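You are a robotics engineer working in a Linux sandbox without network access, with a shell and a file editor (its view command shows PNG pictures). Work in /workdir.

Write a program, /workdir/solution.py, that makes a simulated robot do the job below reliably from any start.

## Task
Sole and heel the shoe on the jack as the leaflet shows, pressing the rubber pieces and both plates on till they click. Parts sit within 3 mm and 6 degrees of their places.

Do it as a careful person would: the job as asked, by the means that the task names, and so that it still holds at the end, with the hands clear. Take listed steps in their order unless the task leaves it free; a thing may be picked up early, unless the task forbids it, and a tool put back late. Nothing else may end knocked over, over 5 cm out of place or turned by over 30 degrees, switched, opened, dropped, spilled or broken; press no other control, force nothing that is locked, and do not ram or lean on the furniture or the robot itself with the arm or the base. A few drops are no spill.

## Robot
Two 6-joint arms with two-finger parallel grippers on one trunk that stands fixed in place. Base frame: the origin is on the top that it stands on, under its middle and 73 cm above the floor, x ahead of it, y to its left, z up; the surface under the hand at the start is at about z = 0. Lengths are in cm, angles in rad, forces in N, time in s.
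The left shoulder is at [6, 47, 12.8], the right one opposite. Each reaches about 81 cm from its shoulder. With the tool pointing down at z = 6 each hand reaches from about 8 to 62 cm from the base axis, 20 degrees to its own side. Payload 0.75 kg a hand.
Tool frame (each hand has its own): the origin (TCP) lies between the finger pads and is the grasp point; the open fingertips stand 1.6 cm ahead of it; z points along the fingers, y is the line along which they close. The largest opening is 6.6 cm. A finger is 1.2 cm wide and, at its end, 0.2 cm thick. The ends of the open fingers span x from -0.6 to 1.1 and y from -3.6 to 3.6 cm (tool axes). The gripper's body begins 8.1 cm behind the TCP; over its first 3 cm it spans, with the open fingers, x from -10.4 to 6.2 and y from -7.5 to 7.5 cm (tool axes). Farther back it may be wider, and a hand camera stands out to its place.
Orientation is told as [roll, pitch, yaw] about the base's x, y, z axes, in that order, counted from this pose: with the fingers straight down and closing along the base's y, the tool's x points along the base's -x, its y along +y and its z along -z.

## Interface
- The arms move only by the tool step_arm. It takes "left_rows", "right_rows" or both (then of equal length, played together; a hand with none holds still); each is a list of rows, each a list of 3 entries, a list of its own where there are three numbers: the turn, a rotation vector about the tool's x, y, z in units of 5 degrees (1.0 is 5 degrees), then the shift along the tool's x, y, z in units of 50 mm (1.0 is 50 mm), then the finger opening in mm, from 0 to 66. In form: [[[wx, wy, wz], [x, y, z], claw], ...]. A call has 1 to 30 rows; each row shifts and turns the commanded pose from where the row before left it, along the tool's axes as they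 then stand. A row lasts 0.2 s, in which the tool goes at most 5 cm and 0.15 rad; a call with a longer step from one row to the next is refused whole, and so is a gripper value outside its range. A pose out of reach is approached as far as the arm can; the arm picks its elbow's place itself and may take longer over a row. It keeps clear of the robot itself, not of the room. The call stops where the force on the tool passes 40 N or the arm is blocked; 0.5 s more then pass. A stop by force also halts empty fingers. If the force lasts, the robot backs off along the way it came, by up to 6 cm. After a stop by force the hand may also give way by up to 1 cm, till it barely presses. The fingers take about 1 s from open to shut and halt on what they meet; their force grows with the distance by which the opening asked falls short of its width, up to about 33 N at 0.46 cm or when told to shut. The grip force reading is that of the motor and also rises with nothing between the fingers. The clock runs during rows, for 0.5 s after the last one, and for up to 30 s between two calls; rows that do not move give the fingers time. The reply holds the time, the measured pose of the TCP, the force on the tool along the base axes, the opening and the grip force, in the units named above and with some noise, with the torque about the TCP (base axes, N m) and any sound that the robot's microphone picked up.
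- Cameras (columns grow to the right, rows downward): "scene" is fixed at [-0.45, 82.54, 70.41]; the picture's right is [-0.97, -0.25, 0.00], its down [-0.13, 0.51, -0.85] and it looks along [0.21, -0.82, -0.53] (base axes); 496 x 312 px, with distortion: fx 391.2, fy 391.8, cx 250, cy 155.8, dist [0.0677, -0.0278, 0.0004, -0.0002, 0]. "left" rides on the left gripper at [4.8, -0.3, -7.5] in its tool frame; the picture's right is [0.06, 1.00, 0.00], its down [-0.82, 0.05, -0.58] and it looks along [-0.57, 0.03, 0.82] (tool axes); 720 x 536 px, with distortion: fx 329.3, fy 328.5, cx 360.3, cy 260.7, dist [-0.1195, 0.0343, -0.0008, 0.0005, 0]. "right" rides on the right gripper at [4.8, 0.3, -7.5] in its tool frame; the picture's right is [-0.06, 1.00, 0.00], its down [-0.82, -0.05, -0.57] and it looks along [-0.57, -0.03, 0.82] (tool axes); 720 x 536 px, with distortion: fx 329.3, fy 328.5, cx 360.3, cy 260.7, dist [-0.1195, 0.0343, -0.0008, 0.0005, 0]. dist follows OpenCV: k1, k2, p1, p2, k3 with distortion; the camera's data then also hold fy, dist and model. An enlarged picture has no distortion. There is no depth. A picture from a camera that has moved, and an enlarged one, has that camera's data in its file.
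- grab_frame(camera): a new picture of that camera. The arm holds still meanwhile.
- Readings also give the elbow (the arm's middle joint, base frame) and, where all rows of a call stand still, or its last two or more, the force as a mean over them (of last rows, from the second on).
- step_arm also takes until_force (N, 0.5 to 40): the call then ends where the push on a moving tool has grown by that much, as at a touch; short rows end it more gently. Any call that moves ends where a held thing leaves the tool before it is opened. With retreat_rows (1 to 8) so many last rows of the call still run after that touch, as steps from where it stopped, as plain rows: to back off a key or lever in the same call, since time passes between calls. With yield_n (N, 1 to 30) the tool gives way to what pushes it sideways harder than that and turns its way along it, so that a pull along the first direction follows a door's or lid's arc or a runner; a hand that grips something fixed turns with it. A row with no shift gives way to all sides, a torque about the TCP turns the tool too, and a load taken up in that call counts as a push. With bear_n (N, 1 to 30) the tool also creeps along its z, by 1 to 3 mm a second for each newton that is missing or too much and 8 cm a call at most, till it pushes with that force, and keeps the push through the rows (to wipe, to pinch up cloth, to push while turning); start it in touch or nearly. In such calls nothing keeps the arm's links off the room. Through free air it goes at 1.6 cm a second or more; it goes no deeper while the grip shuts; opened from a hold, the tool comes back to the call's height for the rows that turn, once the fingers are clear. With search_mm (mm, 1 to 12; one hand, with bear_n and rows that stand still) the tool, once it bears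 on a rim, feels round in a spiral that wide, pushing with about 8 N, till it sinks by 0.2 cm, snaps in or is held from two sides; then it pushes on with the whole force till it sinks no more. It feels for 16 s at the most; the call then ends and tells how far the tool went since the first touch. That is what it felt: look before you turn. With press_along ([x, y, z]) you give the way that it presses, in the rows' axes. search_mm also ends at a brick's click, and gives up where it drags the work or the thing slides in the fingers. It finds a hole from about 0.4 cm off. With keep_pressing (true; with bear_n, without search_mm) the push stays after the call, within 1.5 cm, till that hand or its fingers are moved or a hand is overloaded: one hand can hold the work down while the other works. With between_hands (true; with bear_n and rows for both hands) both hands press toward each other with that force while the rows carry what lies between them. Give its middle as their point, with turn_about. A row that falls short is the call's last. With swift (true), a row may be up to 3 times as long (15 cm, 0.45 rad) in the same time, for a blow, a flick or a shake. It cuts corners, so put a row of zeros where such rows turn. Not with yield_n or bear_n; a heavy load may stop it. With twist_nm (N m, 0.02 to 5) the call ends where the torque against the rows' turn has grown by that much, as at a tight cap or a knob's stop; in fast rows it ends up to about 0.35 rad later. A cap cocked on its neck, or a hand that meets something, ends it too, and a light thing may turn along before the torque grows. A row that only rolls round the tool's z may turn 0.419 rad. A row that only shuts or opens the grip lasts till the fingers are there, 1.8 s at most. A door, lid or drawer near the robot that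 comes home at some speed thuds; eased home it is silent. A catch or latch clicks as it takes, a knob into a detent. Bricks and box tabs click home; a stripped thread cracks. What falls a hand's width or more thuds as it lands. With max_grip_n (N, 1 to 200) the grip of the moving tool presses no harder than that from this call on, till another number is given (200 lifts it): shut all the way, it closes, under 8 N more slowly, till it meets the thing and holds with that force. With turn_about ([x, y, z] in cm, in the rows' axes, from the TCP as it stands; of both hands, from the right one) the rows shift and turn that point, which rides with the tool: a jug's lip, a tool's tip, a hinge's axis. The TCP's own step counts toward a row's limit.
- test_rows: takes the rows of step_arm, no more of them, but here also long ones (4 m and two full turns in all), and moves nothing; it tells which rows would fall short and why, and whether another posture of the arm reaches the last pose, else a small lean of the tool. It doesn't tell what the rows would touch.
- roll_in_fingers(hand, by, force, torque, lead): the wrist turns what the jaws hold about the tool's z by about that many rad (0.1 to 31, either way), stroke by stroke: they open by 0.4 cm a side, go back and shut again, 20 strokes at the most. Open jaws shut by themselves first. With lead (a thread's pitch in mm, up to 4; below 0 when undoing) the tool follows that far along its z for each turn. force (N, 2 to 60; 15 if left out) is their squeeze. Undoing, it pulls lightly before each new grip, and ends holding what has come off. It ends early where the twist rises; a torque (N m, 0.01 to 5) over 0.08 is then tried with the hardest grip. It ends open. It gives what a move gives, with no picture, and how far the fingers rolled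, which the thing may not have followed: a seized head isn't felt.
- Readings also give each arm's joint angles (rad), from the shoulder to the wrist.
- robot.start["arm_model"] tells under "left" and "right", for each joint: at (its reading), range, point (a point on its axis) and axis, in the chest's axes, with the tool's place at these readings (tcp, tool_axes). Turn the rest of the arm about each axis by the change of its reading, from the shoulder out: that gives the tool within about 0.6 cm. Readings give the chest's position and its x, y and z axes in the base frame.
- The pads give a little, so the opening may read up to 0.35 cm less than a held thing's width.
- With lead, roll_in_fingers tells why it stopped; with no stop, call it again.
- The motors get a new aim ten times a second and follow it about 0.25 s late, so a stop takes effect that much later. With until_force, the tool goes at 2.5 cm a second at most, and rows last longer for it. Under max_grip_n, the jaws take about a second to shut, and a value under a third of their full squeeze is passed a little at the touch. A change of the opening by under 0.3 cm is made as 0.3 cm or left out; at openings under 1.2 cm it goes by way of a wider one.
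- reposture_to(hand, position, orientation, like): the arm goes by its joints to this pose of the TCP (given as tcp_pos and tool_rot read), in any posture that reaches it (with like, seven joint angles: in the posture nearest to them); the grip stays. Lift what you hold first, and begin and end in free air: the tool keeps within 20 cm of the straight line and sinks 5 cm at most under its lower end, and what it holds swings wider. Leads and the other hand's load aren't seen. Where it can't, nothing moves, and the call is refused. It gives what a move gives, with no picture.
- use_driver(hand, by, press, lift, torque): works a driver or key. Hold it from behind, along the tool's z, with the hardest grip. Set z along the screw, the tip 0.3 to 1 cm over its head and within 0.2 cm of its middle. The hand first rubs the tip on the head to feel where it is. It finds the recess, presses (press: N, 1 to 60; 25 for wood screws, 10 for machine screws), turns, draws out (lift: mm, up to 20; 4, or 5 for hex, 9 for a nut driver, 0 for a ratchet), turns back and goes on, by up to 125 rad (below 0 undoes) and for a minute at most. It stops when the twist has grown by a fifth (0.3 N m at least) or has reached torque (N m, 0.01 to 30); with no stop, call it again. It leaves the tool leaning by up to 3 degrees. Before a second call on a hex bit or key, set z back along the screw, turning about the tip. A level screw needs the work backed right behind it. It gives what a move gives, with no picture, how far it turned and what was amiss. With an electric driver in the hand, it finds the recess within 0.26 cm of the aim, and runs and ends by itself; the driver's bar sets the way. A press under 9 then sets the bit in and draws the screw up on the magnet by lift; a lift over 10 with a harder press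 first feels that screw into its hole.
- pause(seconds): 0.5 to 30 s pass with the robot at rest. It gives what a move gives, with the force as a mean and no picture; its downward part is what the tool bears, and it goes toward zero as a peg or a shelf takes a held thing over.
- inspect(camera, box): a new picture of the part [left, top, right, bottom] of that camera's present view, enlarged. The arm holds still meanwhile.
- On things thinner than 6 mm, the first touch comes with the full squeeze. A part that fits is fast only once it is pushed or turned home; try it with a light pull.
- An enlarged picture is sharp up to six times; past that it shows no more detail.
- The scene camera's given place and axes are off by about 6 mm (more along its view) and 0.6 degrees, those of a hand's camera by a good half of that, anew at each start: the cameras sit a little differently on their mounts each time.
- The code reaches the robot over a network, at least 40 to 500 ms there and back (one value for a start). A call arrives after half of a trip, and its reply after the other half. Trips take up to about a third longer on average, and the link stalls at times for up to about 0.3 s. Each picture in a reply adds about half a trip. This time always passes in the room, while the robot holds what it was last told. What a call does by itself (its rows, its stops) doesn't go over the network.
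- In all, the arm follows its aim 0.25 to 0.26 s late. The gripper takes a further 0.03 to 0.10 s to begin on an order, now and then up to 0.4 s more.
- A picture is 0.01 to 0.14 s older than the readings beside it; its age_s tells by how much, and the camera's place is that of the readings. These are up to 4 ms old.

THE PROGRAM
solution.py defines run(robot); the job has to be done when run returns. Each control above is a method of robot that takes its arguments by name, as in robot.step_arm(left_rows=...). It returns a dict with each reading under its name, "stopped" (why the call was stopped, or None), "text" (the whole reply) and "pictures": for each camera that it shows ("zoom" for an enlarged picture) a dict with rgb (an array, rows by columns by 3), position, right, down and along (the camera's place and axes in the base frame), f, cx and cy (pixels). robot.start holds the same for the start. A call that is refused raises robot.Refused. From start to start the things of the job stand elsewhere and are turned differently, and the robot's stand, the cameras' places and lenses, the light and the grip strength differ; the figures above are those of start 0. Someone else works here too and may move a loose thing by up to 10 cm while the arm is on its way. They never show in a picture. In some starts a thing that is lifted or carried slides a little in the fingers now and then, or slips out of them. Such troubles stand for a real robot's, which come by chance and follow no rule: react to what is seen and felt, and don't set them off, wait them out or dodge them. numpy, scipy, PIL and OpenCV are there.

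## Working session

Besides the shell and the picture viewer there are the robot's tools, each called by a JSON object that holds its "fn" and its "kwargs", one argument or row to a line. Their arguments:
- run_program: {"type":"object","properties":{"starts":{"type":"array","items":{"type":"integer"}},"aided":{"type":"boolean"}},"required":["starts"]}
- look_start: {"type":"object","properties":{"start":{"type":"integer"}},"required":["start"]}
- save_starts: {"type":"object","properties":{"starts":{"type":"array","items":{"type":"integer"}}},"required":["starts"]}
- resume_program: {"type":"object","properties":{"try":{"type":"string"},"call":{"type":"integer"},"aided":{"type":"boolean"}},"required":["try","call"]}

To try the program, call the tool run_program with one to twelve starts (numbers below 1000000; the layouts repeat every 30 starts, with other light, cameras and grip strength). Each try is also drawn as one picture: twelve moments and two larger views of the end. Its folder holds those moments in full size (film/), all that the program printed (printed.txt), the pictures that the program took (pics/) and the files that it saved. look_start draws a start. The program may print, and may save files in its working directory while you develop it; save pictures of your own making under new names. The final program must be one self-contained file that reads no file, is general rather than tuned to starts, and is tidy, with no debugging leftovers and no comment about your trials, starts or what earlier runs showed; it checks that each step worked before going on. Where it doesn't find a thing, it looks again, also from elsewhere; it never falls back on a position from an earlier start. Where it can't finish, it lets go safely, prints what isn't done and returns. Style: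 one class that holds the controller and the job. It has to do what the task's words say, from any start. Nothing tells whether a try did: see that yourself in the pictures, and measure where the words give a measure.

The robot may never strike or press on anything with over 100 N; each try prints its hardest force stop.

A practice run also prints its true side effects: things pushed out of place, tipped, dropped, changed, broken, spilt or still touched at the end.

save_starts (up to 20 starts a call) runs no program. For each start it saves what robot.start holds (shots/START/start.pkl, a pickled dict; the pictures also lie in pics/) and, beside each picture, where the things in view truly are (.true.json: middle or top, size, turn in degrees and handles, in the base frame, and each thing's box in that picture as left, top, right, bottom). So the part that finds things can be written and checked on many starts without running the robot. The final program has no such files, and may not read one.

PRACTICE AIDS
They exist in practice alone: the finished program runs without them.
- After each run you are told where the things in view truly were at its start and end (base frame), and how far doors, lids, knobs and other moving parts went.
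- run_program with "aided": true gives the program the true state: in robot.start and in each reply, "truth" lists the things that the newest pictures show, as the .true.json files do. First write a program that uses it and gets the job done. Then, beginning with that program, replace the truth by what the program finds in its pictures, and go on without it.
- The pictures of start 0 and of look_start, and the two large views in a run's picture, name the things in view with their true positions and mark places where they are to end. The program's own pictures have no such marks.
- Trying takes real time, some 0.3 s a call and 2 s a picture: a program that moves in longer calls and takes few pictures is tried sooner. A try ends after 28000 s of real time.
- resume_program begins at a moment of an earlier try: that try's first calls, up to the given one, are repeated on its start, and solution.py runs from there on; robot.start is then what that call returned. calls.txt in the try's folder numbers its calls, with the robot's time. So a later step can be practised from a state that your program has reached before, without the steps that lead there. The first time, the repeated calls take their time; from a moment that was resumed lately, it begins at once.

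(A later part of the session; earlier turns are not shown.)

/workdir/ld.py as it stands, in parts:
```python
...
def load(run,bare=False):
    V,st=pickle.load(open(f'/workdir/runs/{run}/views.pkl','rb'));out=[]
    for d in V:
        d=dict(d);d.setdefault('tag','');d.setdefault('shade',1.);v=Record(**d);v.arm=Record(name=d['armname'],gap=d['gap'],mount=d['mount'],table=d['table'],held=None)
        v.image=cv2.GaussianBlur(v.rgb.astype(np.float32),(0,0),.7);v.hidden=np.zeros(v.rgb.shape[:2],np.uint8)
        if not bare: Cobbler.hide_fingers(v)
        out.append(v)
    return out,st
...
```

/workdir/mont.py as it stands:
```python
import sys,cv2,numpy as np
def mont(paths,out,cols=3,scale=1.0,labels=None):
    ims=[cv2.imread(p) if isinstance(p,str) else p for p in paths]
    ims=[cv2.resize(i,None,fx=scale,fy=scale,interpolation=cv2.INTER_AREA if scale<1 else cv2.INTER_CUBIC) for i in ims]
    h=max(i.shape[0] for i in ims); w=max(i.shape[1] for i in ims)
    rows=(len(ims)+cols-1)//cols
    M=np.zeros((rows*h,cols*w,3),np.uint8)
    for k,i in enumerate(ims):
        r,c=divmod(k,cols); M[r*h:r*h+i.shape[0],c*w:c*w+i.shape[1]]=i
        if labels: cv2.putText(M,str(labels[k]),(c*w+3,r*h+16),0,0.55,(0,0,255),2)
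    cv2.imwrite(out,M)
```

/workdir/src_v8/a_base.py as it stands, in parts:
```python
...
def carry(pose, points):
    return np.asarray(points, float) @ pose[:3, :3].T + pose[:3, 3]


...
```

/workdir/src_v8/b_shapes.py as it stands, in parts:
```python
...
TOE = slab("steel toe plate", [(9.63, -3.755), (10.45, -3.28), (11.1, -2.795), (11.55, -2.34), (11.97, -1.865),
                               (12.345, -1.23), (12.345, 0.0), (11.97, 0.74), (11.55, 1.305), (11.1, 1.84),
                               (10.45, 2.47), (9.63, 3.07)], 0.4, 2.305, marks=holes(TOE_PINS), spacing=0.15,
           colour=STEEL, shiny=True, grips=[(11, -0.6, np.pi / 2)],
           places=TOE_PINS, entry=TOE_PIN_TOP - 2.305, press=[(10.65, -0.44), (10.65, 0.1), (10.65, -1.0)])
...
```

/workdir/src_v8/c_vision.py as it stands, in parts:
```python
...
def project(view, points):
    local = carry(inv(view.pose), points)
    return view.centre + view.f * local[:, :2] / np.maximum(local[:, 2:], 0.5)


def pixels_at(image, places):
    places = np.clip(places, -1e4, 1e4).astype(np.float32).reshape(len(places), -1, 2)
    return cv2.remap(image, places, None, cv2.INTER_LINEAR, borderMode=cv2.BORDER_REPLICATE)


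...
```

```bash
cd /workdir && cat src/c_vision.py
```

```text
# ---------------------------------------------------------------------------- seeing


def project(view, points):
    local = carry(inv(view.pose), points)
    return view.centre + view.f * local[:, :2] / np.maximum(local[:, 2:], 0.5)


def pixels_at(image, places):
    places = np.clip(places, -1e4, 1e4).astype(np.float32).reshape(len(places), -1, 2)
    return cv2.remap(image, places, None, cv2.INTER_LINEAR, borderMode=cv2.BORDER_REPLICATE)


def in_sight(view, points):
    return pixels_at(view.hidden, project(view, points))[:, 0] == 0


def hide(view, polygon, margin):
    """Mark what lies behind a polygon of pixels, so that no edge is taken from there."""
    polygon = np.clip(polygon, -1e4, 1e4).astype(np.int32)
    cv2.fillPoly(view.hidden, [polygon], 255)
    cv2.polylines(view.hidden, [polygon], True, 255, 2 * int(margin))


def hide_part(view, part, pose):
    for z in (0.0, part.thick):
        hide(view, project(view, carry(pose, part.rim + [0, 0, z])), 5)


def rim_edges(part, eye, f):
    """The edges of a part's rim that a camera at eye can tell apart, as (points, directions, weights)."""
    sight = eye - part.rim
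    distance = norm(sight, axis=1)
    over = (sight * part.up).sum(axis=1) > part.thick / 2
    apart = (sight * part.out).sum(axis=1) / distance * part.thick * f / distance
    behind = apart > (4 if part.shiny else 0.7)
    crease = ~behind | (apart > 4)
    shares = (1.0, 0.4) if part.shiny else (0.3, 1.0)
    for shown, top, weight in ((crease, over, np.where(behind, shares[0], 1.0)), (behind, ~over, shares[1])):
        shown = shown & (part.weight > 0)
        yield (part.rim + np.outer(top, [0, 0, part.thick]))[shown], part.along[shown], (part.weight * weight)[shown]


def flank_edges(part, side):
    """The outline of a strip's narrow side; seen edge on, its broad faces only mirror what is around."""
    long = part.out[:, 1] * side > 0.99
    points, along = part.rim[long] + [0, 0, 0.012], part.along[long]
    ends = [end + [0, 0, z] for end in (points[0], points[-1]) for z in np.linspace(0.3, 0.7, 3) * part.thick]
    return (np.vstack([points, points + [0, 0, part.thick - 0.024], ends]), np.vstack([along, along, [(0, 0, 1)] * 6]),
            np.r_[np.ones(2 * len(points)), np.full(6, 4.0)])


def edge_on(part, eye):
    return part is SHANK and abs(eye[1]) > 1.6 * abs(eye[:3] @ CHORD[:3, 2])


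def pin_edges(foot, top, eye):
    """The far half of a pin's blunt tip, and its two flanks under the taper."""
    away = unit((top - eye) * [1, 1, 0])
    across = np.cross(away, [0, 0, 1])
    angle = np.linspace(0, np.pi, 7)[:, None]
    yield (top + PIN_TIP * (np.cos(angle) * across + np.sin(angle) * away),
           np.cos(angle) * away - np.sin(angle) * across, np.ones(7))
    drops = np.outer(np.arange(0.25, (top - foot)[2] - 0.1, 0.15), [0, 0, 1])
    for sign in (-1, 1):
        yield top + sign * PIN_RADIUS * across - drops, unit(drops), np.ones(len(drops))


def edges(part, eye, f):
    """All edges of a model for a camera at eye (in its frame): points, directions and weights."""
    if edge_on(part, eye):
        return flank_edges(part, np.sign(eye[1]))
    found = [(part.marks, part.marks_along, np.ones(len(part.marks)))]
    if part.rim is not None:
        found = [(part.marks + [0, 0, part.thick * (eye[2] > 0)], *found[0][1:]), *rim_edges(part, eye, f)]
        points, along, facing = part.details.transpose(1, 0, 2)
        shown = ((unit(eye - points) * facing).sum(axis=1) > 0.3) & (f > 22 * norm(eye - points, axis=1)) & (eye[2] > 0)
        found.append((points[shown], along[shown], np.ones(shown.sum())))
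    for foot, top in part.pins:
        found += pin_edges(foot, top, eye)
    for piece, pose in part.pieces:
        points, along, weight = edges(piece, carry(inv(pose), eye), f)
        found.append((carry(pose, points), along @ pose[:3, :3].T, weight))
    return [np.concatenate(column) for column in zip(*found)]


def nearest_edges(view, points, along, reach):
    """For each model point, the image edge across it: normal, distance in pixels, strength."""
    place = project(view, points)
    way = unit(project(view, points + 0.01 * along) - place)
    normal = np.c_[way[:, 1], -way[:, 0]]
    steps = np.arange(-reach - 2, reach + 2.01, 0.5)
    lines = place[:, None] + steps[:, None] * normal[:, None]
    strips = [pixels_at(view.image, lines + k * way[:, None]) for k in (-1.5, 0.0, 1.5)]
    slope = 2 * norm(gaussian_filter1d(sum(strips) / 3, 1.2, axis=1, order=1), axis=2)
    drift = norm(gaussian_filter1d(strips[2] - strips[0], 1.2, axis=1), axis=2) / 3
    peak = (slope > np.roll(slope, 1, axis=1)) & (slope >= np.roll(slope, -1, axis=1))
    peak &= (slope > view.faint) & (slope > 1.5 * drift) & (np.abs(steps) <= reach)
    peak &= pixels_at(view.hidden, lines) == 0
    merit = peak * np.sqrt(slope) * np.exp(-0.5 * (steps / (0.6 * reach)) ** 2)
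    best, each = merit.argmax(axis=1).clip(1, len(steps) - 2), np.arange(len(points))
    before, at, after = (slope[each, best + k] for k in (-1, 0, 1))
    distance = steps[best] + 0.25 * (before - after) / np.minimum(before - 2 * at + after, -1e-6)
    found = merit.max(axis=1) > 0
    return normal, np.where(found, distance, 0.0), np.where(found, at, 0.0)


def fit(view, part, guess, spread, reach):
    """Pull a part's edges onto those of the picture.

    spread is how far off the guess may be (a twist), reach how far away in cm edges are sought.
    The result tells the pose, how well the picture fixes it, the share of the edges in sight
    and the share of those that the picture bears out.
    """
    pose, prior = guess, np.diag(1 / np.square(spread))
    if edge_on(part, carry(inv(guess), view.pose[:3, 3])):
        prior[:3, :3] += np.outer(*[(guess @ CHORD)[:3, 0] / 0.02] * 2)
    scale = view.f / max(norm(guess[:3, 3] - view.pose[:3, 3]), 5.0)
    finest = max(2.0, 0.04 * scale)
    widest = np.clip(reach * scale, finest, 30.0)
    for width in np.r_[widest, np.geomspace(widest, finest, 7), finest]:
        points, along, weight = edges(part, carry(inv(pose), view.pose[:3, 3]), view.f)
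        points, along = carry(pose, points), along @ pose[:3, :3].T
        visible = in_sight(view, points)
        normal, distance, strength = nearest_edges(view, points, along, width)
        local = carry(inv(view.pose), points)
        depth = np.maximum(local[:, 2:], 0.5)
        pull = np.c_[normal, -(normal * local[:, :2] / depth).sum(axis=1)] * view.f / depth @ view.pose[:3, :3].T
        rows = np.c_[np.cross(points - pose[:3, 3], pull), pull]
        trust = visible * weight * np.minimum(strength / (3 * view.faint), 1) / (1 + (distance / (0.3 * width)) ** 2)
        trust /= (0.5 * width) ** 2
        information = rows.T @ (rows * trust[:, None])
        drawn = twist_between(pose, guess, pose[:3, 3])
        step = np.linalg.solve(information + prior, rows.T @ (trust * distance) + prior @ drawn)
        pose = twisted(pose, step, pose[:3, 3])
    borne = (strength > 0) * np.exp(-np.square(distance / (0.5 * finest)))
    seen = (weight * visible).sum()
    return Record(pose=pose, information=information, seen=seen / weight.sum(),
                  support=(weight * visible * borne).sum() / max(seen, 1.0))


def direction_maps(image, blur, faint):
    """Twelve maps of how strongly the picture has an edge whose normal points each way."""
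    gx, gy = (cv2.Sobel(image, -1, *order) / 8 for order in ((1, 0), (0, 1)))
    cos2, sin2 = (gx * gx - gy * gy).sum(axis=2), 2 * (gx * gy).sum(axis=2)
    power = np.hypot(cos2, sin2) + 1e-9
    gain = np.minimum(np.sqrt(power) / faint, 1) / power
    cos2, sin2 = (cv2.GaussianBlur(channel * gain, (0, 0), blur) for channel in (cos2, sin2))
    return [cos2 * float(np.cos(2 * a)) + sin2 * float(np.sin(2 * a)) for a in np.arange(12) * np.pi / 12]


def best_shifts(maps, places, kinds, weights, size):
    """Score of a template at each of size (columns, rows) shifts; places count from the maps' corner."""
    total = np.zeros(size[::-1], np.float32)
    for (x, y), kind, weight in zip(np.round(places).astype(int), kinds, weights):
        cv2.scaleAdd(maps[kind][y:y + size[1], x:x + size[0]], float(weight), total, total)
    return total


def tone(colours):
    """Redness, blueness and brightness, such that a colour cast or an exposure only shifts them."""
    red, green, blue = np.moveaxis(np.log(colours + 8), -1, 0)
    return np.stack([red - green, blue - green, green], axis=-1)


def likeness(view, part, colours):
    """How near some colours are to a part's, from 0 to 1; in a close view the hand may shade it."""
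    if part.colour is None or view.table is None:
        return np.ones(colours.shape[:-1], np.float32)
    mean, spread = part.colour
    miss = tone(colours) - view.table - mean
    miss -= np.clip(miss[..., 2:] / SHADE[2], 0, view.shade) * SHADE
    return (1 + np.square(miss / spread).sum(axis=-1) / 8) ** -2


def upper_face(part, pose):
    """Points on the face of a part that is uppermost at a pose."""
    side = part.rim[part.out @ pose[2, :3] > 0.8][::5] + [0, 0, part.thick / 2]
    return carry(pose, side if len(side) else part.inner)


def plan_maps(view, part, sheet, shape):
    """The picture laid out on a plane: its direction maps, and last its likeness to a part's colour."""
    local = (inv(view.pose) @ sheet)[:3, [0, 1, 3]]
    warp = np.array([[view.f, 0, view.centre[0]], [0, view.f, view.centre[1]], [0, 0, 1]]) @ local
    finer = view.f * norm(sheet[:3, 0]) / norm(local @ [shape[0] / 2, shape[1] / 2, 1])
    flags = cv2.INTER_LINEAR | cv2.WARP_INVERSE_MAP
    image = cv2.warpPerspective(cv2.GaussianBlur(view.image, (0, 0), 0.4 * finer), warp, shape, flags=flags)
    blind = cv2.warpPerspective(view.hidden, warp, shape, flags=flags, borderValue=255) > 0
    blind |= np.add.outer(local[2, 1] * np.arange(shape[1]), local[2, 0] * np.arange(shape[0])) + local[2, 2] < 1
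    blind = cv2.dilate(blind.astype(np.uint8), np.ones((3, 3))) > 0
    maps = direction_maps(image, 1.0, 2.5 * view.faint) + [likeness(view, part, image)]
    return [np.where(blind, 0.2, layer).astype(np.float32) for layer in maps]


def sweep(view, part, planes, half, yaws, count, lie=np.eye(4)):
    """The likeliest poses of a part that lies on one of some planes, up to half = (x, y) from its origin."""
    scale = min(30 / part.size, 6.0)
    border = int(part.size * scale) + 3
    size = np.round(2 * np.array(half) * scale).astype(int) + 1
    picks = np.searchsorted(np.cumsum(part.weight), (np.arange(48) + 0.5) / 48 * part.weight.sum())
    every = len(part.marks) // 16 + 1
    points = carry(lie, np.vstack([part.rim[picks], part.marks[::every]]) + [0, 0, part.thick])
    along = carry(lie, np.vstack([part.along[picks], part.marks_along[::every]]))
    if edge_on(part, lie[2]):
        points, along = (carry(lie, each[::3]) for each in flank_edges(part, np.sign(lie[2, 1]))[:2])
    inner = upper_face(part, lie)
    weights = np.r_[np.full(len(points), 1 / len(points)), np.full(len(inner), 0.6 / len(inner))]
    found = []
    for plane in planes:
        sheet = plane @ shift(*-np.array(half) - border / scale, points[:, 2].mean()) @ np.diag([1 / scale] * 3 + [1])
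        maps = plan_maps(view, part, sheet, tuple(int(n) for n in size + 2 * border))
        if maps[12].max() < 0.25:
            continue
        for yaw in yaws:
            kinds = np.round((np.arctan2(along[:, 1], along[:, 0]) + yaw) * 12 / np.pi + 6).astype(int) % 12
            places = carry(turn(z=yaw), np.vstack([points, inner]))[:, :2] * scale + border
            score = best_shifts(maps, places, np.r_[kinds, [12] * len(inner)], weights, size)
            for _ in range(count):
                _, value, _, place = cv2.minMaxLoc(score)
                found.append((value, plane @ shift(*np.array(place) / scale - half) @ turn(z=yaw) @ lie))
                cv2.circle(score, place, int(1.5 * scale), -1.0, -1)
    kept = []
    for _, pose in sorted(found, key=lambda entry: -entry[0]):
        if all(departure(part, pose, other) > 0.45 * part.size for other in kept):
            kept.append(pose)
            if len(kept) == count:
                break
    return kept


def departure(part, pose, other):
    """How far any point of a part's rim lies from where it would at another pose that looks the same."""
    rim = part.rim[::8]
    return min(norm(carry(pose @ twin, rim) - carry(other, rim), axis=1).max() for twin in part.twins)


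def judge(view, part, guess, spread, reach):
    """A fit with its merit: how well edges and colour speak for the part being there."""
    if part is SHANK and abs(guess[2, 1]) > 0.62:
        # On its side the shank can only stand upright.
        guess = guess @ turn(*CHORD[:3, 0] * np.arctan((guess @ CHORD)[2, 2] / guess[2, 1]))
    result = fit(view, part, guess, spread, reach)
    inner = upper_face(part, result.pose)
    shown = in_sight(view, inner)
    colour = np.median(likeness(view, part, pixels_at(view.image, project(view, inner))[shown, 0])) if shown.any() else 0
    result.colour = colour
    result.merit = result.support * colour**0.3 * min(1.0, 0.4 + 0.75 * result.seen) * (result.seen > 0.3)
    return result


def search(view, part, planes, half, count=4, lies=None):
    """Fits of a part, at any yaw, on some planes; the best comes first."""
    yaws = np.arange(0, 2 * np.pi, 0.09)
    guesses = [pose for lie in lies or part.lies for pose in sweep(view, part, planes, half, yaws, count, lie)]
    results = [judge(view, part, guess, [0.12] * 3 + [0.8] * 3, 0.3 + 0.06 * part.size) for guess in guesses]
    return sorted(results, key=lambda result: -result.merit)


def search_by_holes(view, part, plane):
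    """Fits of a part wherever two dark spots lie as far apart as its holes: on white, little else of it may show."""
    radius = int(0.55 * view.f / norm(plane[:3, 3] - view.pose[:3, 3])) + 1
    ring = cv2.circle(np.zeros((2 * radius + 1,) * 2, np.uint8), (radius, radius), radius, 1)
    grey = view.image.sum(axis=2)
    spots = (grey < 0.7 * cv2.erode(grey, ring)) & (view.hidden == 0)
    places = (cv2.connectedComponentsWithStats(spots.astype(np.uint8))[3][1:] - view.centre) / view.f
    rays = np.c_[places, np.ones(len(places))] @ view.pose[:3, :3].T
    points = view.pose[:3, 3] + rays * (plane[2, 3] - view.pose[2, 3]) / np.minimum(rays[:, 2:], -0.1)

    def frame(a, b):
        return shift(*(a + b) / 2) @ turn(z=np.arctan2(*(b - a)[1::-1]))

    own = carry(inv(part.seat), part.places) + [0, 0, part.thick]
        if abs(norm(a - b) - norm(own[0] - own[1])) < 0.25:
            result = judge(view, part, frame(a, b) @ inv(frame(*own)), [0.03] * 3 + [0.15] * 3, 0.2)
            result.merit = (0.6 + 0.4 * result.support) * min(result.colour / 0.15, 1)
            yield result


def borne_out(views, model, pose):
    """How well some pictures together bear out a model near a pose."""
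    fits = [fit(view, model, pose, [0.01, 0.01, 0.03, 0.3, 0.3, 0.2], 0.5) for view in views]
    return sum(one.support * one.seen for one in fits) / (0.3 + sum(one.seen for one in fits))


def boards_in(views):
    """The poses of the two boards, as far as some pictures of the table show them."""
    found = [(shift(z=-result.pose[2, 3]) @ upright(result.pose), result.colour) for view in views
             for result in search(view, BOARD, [shift(*view.spot)], (22, 22), 6) if result.merit > 0.3]
    rated = [(borne_out(views, BOARD, pose) * colour**0.1, pose) for pose, colour in found if abs(pose[1, 3]) < 56]
    boards = []
    for merit, pose in sorted(rated, key=lambda entry: -entry[0]):
        if merit > 0.38 and all(norm(pose[:3, 3] - board[:3, 3]) > 17.5 for board in boards):
            boards.append(pose)
    return boards[:2]


def leaflets_in(view):
    """Fits of the leaflet on its stand; their merit tells how well its outline and its drawings show."""
    faces = [shift(x, -22) @ turn(z=yaw) @ LEAFLET_FACE for x in range(42, 66, 2) for yaw in np.arange(-2.0, -1.1, 0.1)]
    for pose in sweep(view, LEAFLET, faces, (26, 0.5), (0.0,), 6):
        for reach in (1.5, 0.8):
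            result = fit(view, LEAFLET, pose, [0.02, 0.02, 0.1, 2.5, 2.5, 0.4], reach)
            pose = result.pose
        drawn, blank = carry(pose, DRAWINGS), carry(pose, BLANKS)
        shown = in_sight(view, drawn) & in_sight(view, blank)
        ink, paper = (pixels_at(view.image, project(view, points))[shown, 0].sum(axis=1) for points in (drawn, blank))
        result.merit = result.support * (ink < 0.85 * paper).sum() / max(shown.sum(), 7) * min(result.seen / 0.6, 1)
        yield result


def finger_model(opening):
    points = np.vstack([np.linspace(start, end, count + 2)[1:-1] for start, end, count in FINGER_EDGES])
    along = np.vstack([np.tile(unit(np.subtract(end, start)), (count, 1)) for start, end, count in FINGER_EDGES])
    return sketch(both_fingers(points, opening), both_fingers(along, 0))


def find_fingers(view, tool, opening):
    """Where the fingers are in a picture, as a fit of the tool frame."""
    model = finger_model(opening)
    span = int(0.16 * view.f)
    maps = [np.pad(layer, 400) for layer in direction_maps(view.image, 2.0, 6 * view.faint)]
    fits = []
    for ahead in np.arange(-1.5, 1.6, 0.25):
        guess = shift(*ahead * view.pose[:3, 2]) @ tool
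        place = project(view, carry(guess, model.marks))
        way = project(view, carry(guess, model.marks + 0.01 * model.marks_along)) - place
        kinds = np.round(np.arctan2(way[:, 1], way[:, 0]) * 12 / np.pi + 6).astype(int) % 12
        score = best_shifts(maps, place + 400 - span, kinds, np.ones(len(kinds)), np.array([2 * span + 1] * 2))
        aside = (np.array(cv2.minMaxLoc(score)[3]) - span) / view.f * (9.5 + ahead)
        fits.append(fit(view, model, shift(*view.pose[:3, :2] @ aside) @ guess, [0.008] * 3 + [0.4] * 3, 0.3))
    return max(fits, key=lambda result: result.support)


def polish(view, part, best, spread):
    """Jolt a fit in turn along each of its freedoms, to free it from edges that are not the part's."""
    for _ in range(4):
        middle = best.pose[:3, 3]
        ray, axes = middle - view.pose[:3, 3], best.pose[:3, :3].T
        jolts = [np.r_[0, 0, 0, way] for way in (0.1 * part.size * axes[0], 0.2 * axes[1], 0.04 * ray)]
        jolts += [np.r_[0.15 * axis, 0, 0, 0] for axis in axes[:2]]
        if edge_on(part, best.pose[2]):
            jolts += [np.r_[0, 0, 0, 0.15 * axes[2]], np.r_[0.04 * axes[1], 0, 0, 0], np.r_[0, 0, 0, 0.08 * ray]]
        tried = [judge(view, part, twisted(best.pose, sign * jolt, middle), spread, 0.15 + 0.04 * part.size)
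                 for jolt in jolts for sign in (1, -1)]
        before, best = best, max(tried + [best], key=lambda result: result.merit)
        if best.merit < before.merit + 0.02:
            break
    return best


def peg_contrast(view, part, pose):
    """How much darker both pegs of a part that lies on its face are than the plain beside them; nan if hidden."""
    patch = np.array([(x, y, 0) for x, y in itertools.product(np.linspace(-0.28, 0.28, 15), repeat=2)])
    contrasts = []
    for peg in part.feet * [1, 1, 0.4]:
        patches = [carry(pose, patch + peg + [0, aside, 0]) for aside in (0, -0.85 * np.copysign(1, peg[1]))]
        dark, plain = (np.quantile(pixels_at(view.image, project(view, points)).sum(axis=2), 0.03) for points in patches)
        contrasts.append(np.log((plain + 9) / (dark + 9)) if in_sight(view, np.vstack(patches)).all() else np.nan)
    return np.min(contrasts)


def recognise(view, part, guess, half):
    """The best fit of a part near where it was last seen, also if it now leans or lies otherwise."""
    def credit(result):
        # The toe plate's two faces look much alike, and the shank's bend shows only from the side.
        doubt = 0.04 * (part is TOE and result.pose[2, 2] * guess[2, 2] < 0)
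        doubt += 0.13 * (part is SHANK and result.pose[:3, 1] @ guess[:3, 1] < 0)
        return result.merit * np.exp(min(carry(result.pose, part.rim)[:, 2].min() + 0.4, 0)) - doubt

    spread, place = [0.12] * 3 + [0.6] * 3, shift(*guess[:2, 3], max(guess[2, 3], 0.2))
    guesses = [guess] + sweep(view, part, [guess], (half, half), np.arange(-0.2, 0.21, 0.08), 3)
    guesses += [pose @ turn(z=np.pi) for pose in guesses if part is PAD]
    results = [judge(view, part, pose, spread, 0.3 + 0.06 * part.size) for pose in guesses]
    level = [shift(z=z) @ place for z in (0, -1.2, -2.4, 1.5) if place[2, 3] + z > -0.4]
    leaning = [place @ turn(lean * np.cos(way), lean * np.sin(way)) for lean, step in ((0.3, 1.05), (0.65, 0.7))
               for way in np.arange(0, 6.2, step)]
    flip = half_turns(part.thick, 0)[1]
    mistakes = [flip] if part is TOE else [CHORD @ turn(z=np.pi) @ inv(CHORD)] if part is SHANK else []
    for planes in (level, leaning, None):
        rivals = [max(results, key=credit)]
        rivals += [judge(view, part, rivals[0].pose @ mistake, spread, 0.4) for mistake in mistakes]
        best = max(rivals + [polish(view, part, rival, spread) for rival in rivals], key=credit)
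        if credit(best) > 0.66 and best.support > 0.75 or planes is None:
            break
        results = [best] + search(view, part, planes, (half, half), 5)
    if part.pegs:
        upward, downward = sorted((best.pose, best.pose @ flip), key=slant)
        contrast = peg_contrast(view, part, downward)
        best.pose = downward if contrast > 0.22 or np.isnan(contrast) and guess[2, 2] < 0 else upward
    return best


def absorb(thing, view, result):
    """Take a fit as a thing's pose, bettered by what earlier views told unless it has moved since."""
    pose, middle = result.pose, result.pose[:3, 3]
    ray = middle - view.pose[:3, 3]
    doubt = inv(result.information / 10 + np.diag([20.0] * 3 + [1.0] * 3)) + np.diag([0.012**2] * 3 + [0.0] * 3)
    doubt[3:, 3:] += np.outer(ray, ray) * (0.02 if thing.part.shiny else 0.012) ** 2
    if thing.view is not None:
        earlier = min((thing.pose @ twin for twin in thing.part.twins), key=lambda other: norm(other - pose))
        miss = twist_between(pose, earlier, middle)
        moved = min(norm(view.q - thing.view.q), 2.0) if view.arm is thing.view.arm else 2.0
        both = inv(doubt + thing.doubt + np.diag([(0.002 + 0.003 * moved) ** 2] * 3 + [(0.015 + 0.12 * moved) ** 2] * 3))
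        if miss @ both @ miss < 30:
            pose, doubt = twisted(pose, doubt @ both @ miss, middle), doubt - doubt @ both @ doubt
    thing.pose, thing.doubt, thing.view, thing.sure = pose, doubt, view, True


def as_felt(view, pose, higher):
    """A pose put right by a height that was felt; a picture errs mostly along its line of sight."""
    ray = unit(pose[:3, 3] - view.pose[:3, 3])
    way = ray * ray[2] + [0, 0, 0.1]
    return shift(*way * higher / way[2]) @ pose
```

```bash
cd /workdir && cat t12.py t9.py; cat ed.py; grep -n "TOE\b" -A12 src/b_shapes.py | head -60; grep -n "def absorb" -A22 src/*.py; grep -n "^STEEL\|^BLACK\|^LEATHER\|^BRASS\|STEEL =" src/*.py
```

```text
from ld import *
from mont import mont
from t9 import pv
import pickle
out=pickle.load(open('tips.pkl','rb'))
own=carry(inv(TOE.seat),TOE.places)+[0,0,TOE.thick]
items=[]
for r,n,k,v in out:
    if k=='seat': guess=v.shoe@TOE.seat
    else:
        h=v.held; h=h['pose'] if isinstance(h,dict) else h[1] if isinstance(h,(tuple,list)) else getattr(h,'pose',h)
        guess=v.tool@h
    a=fit(v,TOE,guess,[0.02]*3+[0.25,0.25,0.1],0.3)
    items.append((r,k,v,a.pose))
for n,k in (('571','miss'),('579','miss'),('587','miss'),('593','off'),('626','off'),('633','off')):
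    v=pv('049_start194',n);best=max((x for z in (14,15,16,17) for x in search(v,TOE,[shift(28,-16,z)],(6,6),3)),key=lambda a:a.merit)
    items.append(('194',k,v,polish(v,TOE,best,[.1]*3+[.5]*3).pose))
pickle.dump(items,open('tips2.pkl','wb'))
ims=[];names=[]
for r,k,v,pose in sorted(items,key=lambda e:e[1]):
    ims.append(np.hstack([rectify(v,pose@shift(*p),(.4,.4),80) for p in own]));names.append(r+k)
mont(ims,'v/a.png',12,1.1,names)
from ld import *
import json
def pv(run,n,table=None):
    j=json.load(open(f'runs/{run}/pics/{n}_zoom.json'));rgb=cv2.imread(f'runs/{run}/pics/{n}_zoom.png')[:,:,::-1].copy()
    return Record(rgb=rgb,pose=camera_of(j),f=j['f'],centre=np.array([j['cx'],j['cy']]),faint=2.0,table=table,shade=0.2,image=cv2.GaussianBlur(rgb.astype(np.float32),(0,0),.7),hidden=np.zeros(rgb.shape[:2],np.uint8))
if __name__=='__main__':
  for ns in (('051','430','432','476'),('414','424')):
    vs=[pv('049_start196',n) for n in ns]
    for n,v in zip(ns,vs):
        v.table=tone(np.median(vs[0].image[190:230,250:450].reshape(-1,3),0)) if n not in('414','424') else tone(np.median(vs[0].image[260:330,300:420].reshape(-1,3),0))
        for part in (RUBBER,PAD):
            r=search(v,part,[shift(22,-26 if n not in('414','424') else 30,1.2)],(22,33),4)[:1]
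            print(n,part.name,[('%.2f s%.2f c%.2f seen %.2f'%(a.merit,a.support,a.colour,a.seen),a.pose[:3,3].round(1)) for a in r])
def sub(path,old,new,count=1):
    path='/workdir/src/'+path;s=open(path).read();assert s.count(old)>=1,(path,old);open(path,'w').write(s.replace(old,new,count))
def between(path,a,b,new):
    path='/workdir/src/'+path;s=open(path).read();i=s.index(a);j=s.index(b,i);open(path,'w').write(s[:i]+new+s[j:])
A,B,C,D,E,F='a_base.py','b_shapes.py','c_vision.py','d_control.py','e_job.py','e_job2.py'
256:TOE = slab("steel toe plate", [(9.63, -3.755), (10.45, -3.28), (11.1, -2.795), (11.55, -2.34), (11.97, -1.865),
257-                               (12.345, -1.23), (12.345, 0.0), (11.97, 0.74), (11.55, 1.305), (11.1, 1.84),
258-                               (10.45, 2.47), (9.63, 3.07)], 0.4, 2.305, marks=holes(TOE_PINS), spacing=0.15,
259-           colour=STEEL, shiny=True, grips=[(11, -0.6, np.pi / 2)],
260-           places=TOE_PINS, entry=TOE_PIN_TOP - 2.305, press=[(10.65, -0.44), (10.65, 0.1), (10.65, -1.0)])
261:LEAFLET_ORDER = [SHANK, CORK, OUTSOLE, *LIFTS, RUBBER, BRASS, PAD, TOE]
262-
263-# The boards' posts: corners (x, y, x, y) and height.
264-SOLE_POSTS = [(3.3, -6.7, 7.7, -2.3, 3.6), (-10.3, -6.05, -7.2, -2.95, 1.8), (-5.1, 4.8, -4.1, 7.2, 3.6),
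265-              (-12.9, 4.8, -11.9, 7.2, 1.8), (-0.1, 4.7, 3.1, 7.3, 1.8), (9.3, 4.7, 12.1, 7.3, 1.8)]
266-BOARD = slab("board", rounded((0, 0), 14, 9, 0.0), 0.8, spacing=0.4, colour=WHITE)
267-POSTS = sketch(pieces=[(post, post.seat) for post in (slab("post", [(a, b), (c, b), (c, d), (a, d)], 0.0, top)
268-                                                      for a, b, c, d, top in SOLE_POSTS)])
269-LEAFLET = slab("leaflet", rounded((0, 0), 21, 14.85, 0.0), 0.0, spacing=0.7)
270-LEAFLET_FACE = shift(z=13.7) @ turn(x=np.radians(60))
271-# The middles of the leaflet's drawings, and blank paper next to each.
272-DRAWINGS, BLANKS = (np.array([(x, y, 0) for x in (-14.5, -4.8, 5.2, 15.3) for y in rows][1:])
273-                    for rows in ((-10.2, -1.6, 7.0), (-13.3, 1.4, 10.1)))
src/c_vision.py:396:def absorb(thing, view, result):
src/c_vision.py-397-    """Take a fit as a thing's pose, bettered by what earlier views told unless it has moved since."""
src/c_vision.py-398-    pose, middle = result.pose, result.pose[:3, 3]
src/c_vision.py-399-    ray = middle - view.pose[:3, 3]
src/c_vision.py-400-    doubt = inv(result.information / 10 + np.diag([20.0] * 3 + [1.0] * 3)) + np.diag([0.012**2] * 3 + [0.0] * 3)
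src/c_vision.py-401-    doubt[3:, 3:] += np.outer(ray, ray) * (0.02 if thing.part.shiny else 0.012) ** 2
src/c_vision.py-402-    if thing.view is not None:
src/c_vision.py-403-        earlier = min((thing.pose @ twin for twin in thing.part.twins), key=lambda other: norm(other - pose))
src/c_vision.py-404-        miss = twist_between(pose, earlier, middle)
src/c_vision.py-405-        moved = min(norm(view.q - thing.view.q), 2.0) if view.arm is thing.view.arm else 2.0
src/c_vision.py-406-        both = inv(doubt + thing.doubt + np.diag([(0.002 + 0.003 * moved) ** 2] * 3 + [(0.015 + 0.12 * moved) ** 2] * 3))
src/c_vision.py-407-        if miss @ both @ miss < 30:
src/c_vision.py-408-            pose, doubt = twisted(pose, doubt @ both @ miss, middle), doubt - doubt @ both @ doubt
src/c_vision.py-409-    thing.pose, thing.doubt, thing.view, thing.sure = pose, doubt, view, True
src/c_vision.py-410-
src/c_vision.py-411-
src/c_vision.py-412-def as_felt(view, pose, higher):
src/c_vision.py-413-    """A pose put right by a height that was felt; a picture errs mostly along its line of sight."""
src/c_vision.py-414-    ray = unit(pose[:3, 3] - view.pose[:3, 3])
src/c_vision.py-415-    way = ray * ray[2] + [0, 0, 0.1]
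src/c_vision.py-416-    return shift(*way * higher / way[2]) @ pose
src/b_shapes.py:14:BRASS_HOLES = [(-10.946, 1.295), (-10.946, -1.303)]
src/b_shapes.py:218:BLACK = (-0.115, 0.213, -0.88), (0.03, 0.035, 0.22)
src/b_shapes.py:219:STEEL = (-0.105, 0.185, 0.15), (0.03, 0.04, 0.35)
src/b_shapes.py:248:BRASS = slab("brass heel plate", [(-12.28, 0.87), (-12.28, -0.87), (-11.95, -1.43), (-11.45, -1.95), (-10.9, -2.32),
```

```bash
cd /workdir && cat > t13.py <<'EOF'
from ld import *
import pickle
items=pickle.load(open('tips2.pkl','rb'))
own=carry(inv(TOE.seat),TOE.places)+[0,0,TOE.thick]
g=np.linspace(-.24,.24,25)
patch=np.array([(x,y,0) for x in g for y in g if np.hypot(x,y)<=.24])
ring=np.array([(.5*np.cos(a),.5*np.sin(a),0) for a in np.arange(0,6.28,.2)])
for r,k,v,pose in sorted(items,key=lambda e:e[1]):
    row=[]
    for p in own:
        c=pixels_at(v.image,project(v,carry(pose,patch+p)))[:,0]
        plate=np.median(pixels_at(v.image,project(v,carry(pose,ring+p)))[:,0],axis=0)
        y=np.minimum(c[:,0],c[:,1])-c[:,2]
        i=np.argsort(y)[int(.93*len(y))]
        sel=c[y>=y[i]].mean(0)
        dark=np.quantile(c.sum(1),.1)/3
        row.append('y %5.1f rgb %3d %3d %3d dark %3d plate %3d %3d %3d'%(y[i],*sel,dark,*plate))
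    print(r,k.ljust(4),' | '.join(row), 'px/cm %.0f'%(v.f/norm(pose[:3,3]-v.pose[:3,3])))
EOF
python t13.py; python t12.py
```

```text
104 in   y  45.6 rgb  87  65  16 dark  18 plate  89  88  80 | y  44.1 rgb  83  65  18 dark  14 plate  88  90  89 px/cm 43
110 in   y  33.0 rgb  63  46  11 dark  12 plate  65  64  58 | y  37.0 rgb  70  53  14 dark  10 plate  70  72  71 px/cm 44
t93 in   y  38.7 rgb  78  60  18 dark  16 plate  78  77  71 | y  43.2 rgb  80  61  16 dark   9 plate  76  78  77 px/cm 45
124 in   y  36.6 rgb  70  52  12 dark   7 plate  70  68  62 | y  38.1 rgb  70  54  14 dark   7 plate  72  74  73 px/cm 43
130 in   y  63.6 rgb 135 106  39 dark  15 plate 124 128 137 | y  64.2 rgb 146 114  45 dark  16 plate 156 158 167 px/cm 44
137 in   y  27.9 rgb  70  58  24 dark  14 plate  82  85  80 | y  39.3 rgb  69  53  12 dark   9 plate  62  65  60 px/cm 47
139 in   y  35.3 rgb  73  54  15 dark  12 plate  76  75  70 | y  33.4 rgb  62  47  12 dark  10 plate  63  63  64 px/cm 44
126 in   y  41.3 rgb  79  61  18 dark   6 plate  84  85  86 | y  61.6 rgb 129 101  35 dark   8 plate 134 138 139 px/cm 46
127 in   y  49.5 rgb  97  77  25 dark  10 plate  95 100 104 | y  68.6 rgb 151 123  49 dark  14 plate 162 169 176 px/cm 45
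135 in   y  49.8 rgb  94  73  21 dark   8 plate  99 103 102 | y  65.9 rgb 136 107  37 dark   8 plate 152 157 157 px/cm 44
143 in   y  53.7 rgb 105  83  27 dark  10 plate 105 110 112 | y  65.6 rgb 139 110  40 dark  13 plate 151 158 160 px/cm 44
146 in   y  47.8 rgb  93  69  18 dark  16 plate  95  93  81 | y  49.5 rgb  93  71  20 dark  13 plate  91  93  88 px/cm 43
151 in   y  37.2 rgb  71  52  13 dark  10 plate  81  79  78 | y  57.4 rgb 128  95  33 dark  13 plate 132 130 130 px/cm 44
152 in   y  43.7 rgb  89  65  18 dark  22 plate  90  88  81 | y  46.9 rgb  87  67  19 dark  19 plate  81  82  81 px/cm 45
158 in   y  44.8 rgb  89  69  22 dark  18 plate  90  92  91 | y  44.4 rgb  86  69  22 dark   9 plate  78  84  90 px/cm 44
159 in   y  32.8 rgb  66  45   9 dark  13 plate  65  58  51 | y  34.4 rgb  66  46  10 dark   8 plate  60  57  54 px/cm 44
163 in   y  58.9 rgb 113  90  29 dark   7 plate 102 109 110 | y  56.0 rgb 115  92  32 dark   6 plate 149 158 160 px/cm 46
171 in   y  16.9 rgb  43  35  13 dark  12 plate  75  75  71 | y  32.7 rgb  61  48  14 dark  14 plate  67  69  69 px/cm 47
172 in   y  49.1 rgb 101  81  28 dark  16 plate  99 102  99 | y  42.7 rgb  79  63  19 dark  10 plate  82  87  90 px/cm 44
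175 in   y  60.7 rgb 132  99  35 dark  17 plate 121 120 122 | y  47.1 rgb 134 103  49 dark  19 plate 146 144 147 px/cm 51
177 in   y  35.3 rgb  74  53  14 dark  18 plate  79  74  67 | y  39.7 rgb  77  57  15 dark  10 plate  74  72  69 px/cm 44
178 in   y  47.3 rgb  95  76  25 dark  18 plate  93  97  92 | y  48.3 rgb  89  73  23 dark  12 plate  84  91  92 px/cm 45
179 in   y  50.7 rgb 102  78  25 dark  13 plate 106 109 110 | y  69.0 rgb 149 118  42 dark   9 plate 151 153 153 px/cm 44
104 miss y  17.3 rgb  50  36  17 dark  14 plate  86  86  78 | y  14.7 rgb  53  40  24 dark  14 plate  88  90  89 px/cm 43
110 miss y  13.8 rgb  37  26  11 dark  12 plate  70  68  62 | y  12.0 rgb  45  33  21 dark  12 plate  76  78  78 px/cm 44
t93 miss y  14.7 rgb  42  30  15 dark  13 plate  77  76  71 | y  12.9 rgb  48  37  23 dark  11 plate  82  84  83 px/cm 44
t93 miss y  15.9 rgb  43  31  14 dark  16 plate  81  79  73 | y  12.8 rgb  45  34  21 dark  10 plate  79  81  79 px/cm 44
124 miss y  12.6 rgb  32  22   9 dark   8 plate  63  61  55 | y  12.1 rgb  42  28  12 dark   7 plate  64  65  64 px/cm 44
130 miss y  22.8 rgb  69  46  20 dark  16 plate 131 136 146 | y  21.6 rgb  60  42  19 dark  21 plate 164 167 176 px/cm 44
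137 miss y  13.3 rgb  33  24  11 dark  22 plate  85  89  84 | y  12.7 rgb  32  23   9 dark   6 plate  64  66  61 px/cm 48
139 miss y  12.0 rgb  34  24  12 dark   6 plate  66  63  59 | y   9.8 rgb  38  28  18 dark   7 plate  64  66  68 px/cm 43
139 miss y  12.4 rgb  34  24  11 dark  11 plate  76  73  68 | y  10.5 rgb  37  26  15 dark   7 plate  68  68  69 px/cm 45
126 miss y  16.4 rgb  45  33  15 dark   7 plate  85  87  87 | y  15.5 rgb  39  27  11 dark   7 plate 137 141 143 px/cm 46
127 miss y  20.1 rgb  54  34  11 dark  11 plate 101 107 111 | y  19.4 rgb  50  36  16 dark  13 plate 166 174 182 px/cm 46
127 miss y  41.3 rgb  82  56  12 dark  27 plate 103 108 112 | y  30.0 rgb  57  41   9 dark  27 plate 172 180 188 px/cm 46
127 miss y  40.2 rgb  74  49   8 dark  28 plate  92  97 101 | y  32.5 rgb  70  49  13 dark  26 plate 154 162 169 px/cm 46
135 miss y  22.0 rgb  57  35   9 dark  11 plate 107 110 110 | y  19.2 rgb  48  33  14 dark  14 plate 163 169 167 px/cm 44
135 miss y  36.4 rgb  70  54  14 dark  14 plate 106 110 108 | y  21.0 rgb  47  30   9 dark  18 plate 166 172 171 px/cm 44
143 miss y  18.5 rgb  52  38  18 dark  11 plate 109 114 117 | y  18.7 rgb  46  32  13 dark  14 plate 157 163 167 px/cm 45
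146 miss y  19.6 rgb  60  44  24 dark  16 plate  97  95  84 | y  21.9 rgb  75  56  33 dark  16 plate  96  97  93 px/cm 44
151 miss y  18.5 rgb  53  35  16 dark  11 plate  86  83  82 | y  16.7 rgb  51  35  18 dark  12 plate 137 134 134 px/cm 45
152 miss y  14.7 rgb  41  30  14 dark  13 plate  75  72  66 | y  13.9 rgb  46  34  20 dark  12 plate  73  75  75 px/cm 45
152 miss y  16.5 rgb  45  34  16 dark  17 plate  82  79  72 | y  13.4 rgb  45  33  19 dark  12 plate  73  75  75 px/cm 45
158 miss y  12.9 rgb  46  34  21 dark  16 plate  88  90  89 | y  11.5 rgb  53  42  30 dark  14 plate  77  82  88 px/cm 44
159 miss y  14.2 rgb  37  23   9 dark  10 plate  67  61  54 | y  13.1 rgb  45  31  17 dark  10 plate  68  65  63 px/cm 44
159 miss y  14.3 rgb  38  24  10 dark  11 plate  68  62  54 | y  12.5 rgb  42  28  14 dark   9 plate  64  61  58 px/cm 44
163 miss y  18.2 rgb  51  38  18 dark  10 plate 107 114 116 | y  19.5 rgb  46  33  13 dark   9 plate 153 161 165 px/cm 46
171 miss y  13.5 rgb  34  24  10 dark  13 plate  66  67  61 | y  11.9 rgb  41  31  18 dark   8 plate  63  66  68 px/cm 46
171 miss y  13.3 rgb  35  26  12 dark  13 plate  64  64  60 | y  10.7 rgb  33  24  12 dark   8 plate  61  64  66 px/cm 46
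171 miss y  13.6 rgb  36  26  12 dark  14 plate  65  66  61 | y  12.3 rgb  39  29  16 dark   7 plate  62  64  64 px/cm 45
171 miss y  14.5 rgb  33  25  10 dark  14 plate  62  62  59 | y  11.5 rgb  35  26  14 dark   6 plate  59  61  62 px/cm 46
172 miss y  16.9 rgb  57  44  26 dark  20 plate 117 120 116 | y  17.4 rgb  71  57  38 dark  20 plate  99 105 109 px/cm 44
175 miss y  15.9 rgb  40  28  11 dark  14 plate 112 111 113 | y  16.2 rgb  44  30  13 dark  26 plate 134 133 136 px/cm 52
177 miss y  17.3 rgb  47  31  14 dark  21 plate  83  79  70 | y  15.6 rgb  56  40  24 dark  14 plate  79  76  73 px/cm 46
178 miss y  14.9 rgb  50  38  23 dark  18 plate  88  91  86 | y  14.7 rgb  56  45  30 dark  17 plate  79  85  86 px/cm 45
179 miss y  18.4 rgb  53  38  19 dark  11 plate 111 114 114 | y  19.4 rgb  52  36  16 dark  15 plate 159 162 162 px/cm 45
194 miss y  15.6 rgb  51  35  19 dark  15 plate  83  77  71 | y  15.7 rgb  56  39  22 dark  15 plate  85  82  83 px/cm 44
194 miss y  14.7 rgb  44  29  14 dark  12 plate  71  65  60 | y  14.2 rgb  50  34  19 dark  12 plate  65  63  63 px/cm 44
194 miss y  14.4 rgb  42  27  12 dark  14 plate  70  65  60 | y  11.7 rgb  47  33  21 dark  11 plate  65  62  63 px/cm 45
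194 off  y  13.5 rgb  44  30  16 dark  14 plate 110 105 103 | y  13.2 rgb  49  33  19 dark  11 plate 155 154 158 px/cm 38
194 off  y  14.5 rgb  50  35  20 dark  12 plate  96  90  85 | y  14.0 rgb  54  38  24 dark  10 plate  94  89  86 px/cm 37
194 off  y  13.9 rgb  43  29  14 dark   9 plate  83  78  73 | y  12.1 rgb  47  33  21 dark   9 plate  76  72  68 px/cm 38
104 seat y  46.4 rgb  94  71  21 dark  11 plate  88  89  83 | y  51.8 rgb 103  80  26 dark  10 plate 103 106 104 px/cm 37
110 seat y  40.3 rgb  80  60  17 dark  16 plate  86  87  83 | y  49.5 rgb 100  78  25 dark  11 plate  96  98  98 px/cm 37
t93 seat y  50.8 rgb 105  81  27 dark  17 plate  99 100  96 | y  52.5 rgb 107  84  28 dark  14 plate 111 113 112 px/cm 37
124 seat y  44.6 rgb  89  68  20 dark  10 plate  87  88  84 | y  43.6 rgb  85  65  18 dark   7 plate  87  89  88 px/cm 40
130 seat y  64.7 rgb 139 109  40 dark  12 plate 142 145 154 | y  70.0 rgb 155 124  49 dark  18 plate 147 149 158 px/cm 38
137 seat y  49.5 rgb  98  77  24 dark  15 plate  89  94  90 | y  43.5 rgb  78  62  16 dark  10 plate  75  79  76 px/cm 43
139 seat y  44.1 rgb  90  68  20 dark  18 plate  87  88  87 | y  50.9 rgb 105  82  28 dark  12 plate 101 105 108 px/cm 38
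126 seat y  63.2 rgb 131 102  35 dark   7 plate 130 133 135 | y  73.9 rgb 159 125  46 dark  15 plate 144 147 148 px/cm 39
127 seat y  64.5 rgb 133 106  38 dark  11 plate 130 137 142 | y  69.7 rgb 151 122  47 dark  13 plate 147 154 160 px/cm 38
135 seat y  62.8 rgb 128 101  35 dark  10 plate 126 130 128 | y  71.0 rgb 149 120  43 dark  13 plate 144 149 148 px/cm 37
143 seat y  65.4 rgb 130 105  36 dark   6 plate 122 128 130 | y  62.7 rgb 131 105  38 dark   9 plate 123 128 130 px/cm 40
146 seat y  57.1 rgb 116  89  28 dark  19 plate 112 111 102 | y  63.3 rgb 128  99  31 dark  13 plate 126 129 123 px/cm 37
151 seat y  65.5 rgb 141 105  36 dark  17 plate 130 128 127 | y  67.3 rgb 152 115  42 dark  15 plate 146 144 143 px/cm 38
152 seat y  45.5 rgb  93  71  21 dark  20 plate  90  89  85 | y  49.9 rgb 100  78  26 dark  17 plate 105 108 108 px/cm 38
158 seat y  49.1 rgb 104  83  30 dark  18 plate 101 105 107 | y  52.8 rgb 109  89  32 dark  12 plate 110 118 126 px/cm 38
159 seat y  39.4 rgb  81  58  16 dark  12 plate  79  74  69 | y  45.9 rgb  94  69  20 dark   9 plate  90  86  84 px/cm 37
163 seat y  59.1 rgb 137 111  42 dark  14 plate 136 144 145 | y  64.1 rgb 135 109  40 dark  11 plate 132 141 142 px/cm 38
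171 seat y  36.6 rgb  73  56  17 dark  12 plate  68  70  68 | y  47.7 rgb  96  78  27 dark  11 plate  91  98 104 px/cm 38
172 seat y  57.1 rgb 120  96  34 dark  20 plate 117 122 120 | y  59.9 rgb 120  98  34 dark  13 plate 121 129 134 px/cm 38
175 seat y  63.8 rgb 135 104  36 dark  10 plate 129 130 132 | y  72.3 rgb 158 125  48 dark  12 plate 148 150 153 px/cm 38
177 seat y  49.9 rgb 105  78  24 dark  17 plate 100  96  89 | y  59.2 rgb 123  92  30 dark  14 plate 118 116 113 px/cm 39
178 seat y  49.1 rgb  97  77  25 dark  20 plate  99 105 103 | y  54.5 rgb 108  89  31 dark  14 plate 109 117 119 px/cm 38
179 seat y  71.1 rgb 145 114  40 dark  16 plate 145 149 149 | y  77.1 rgb 167 134  51 dark  16 plate 155 159 158 px/cm 38
```

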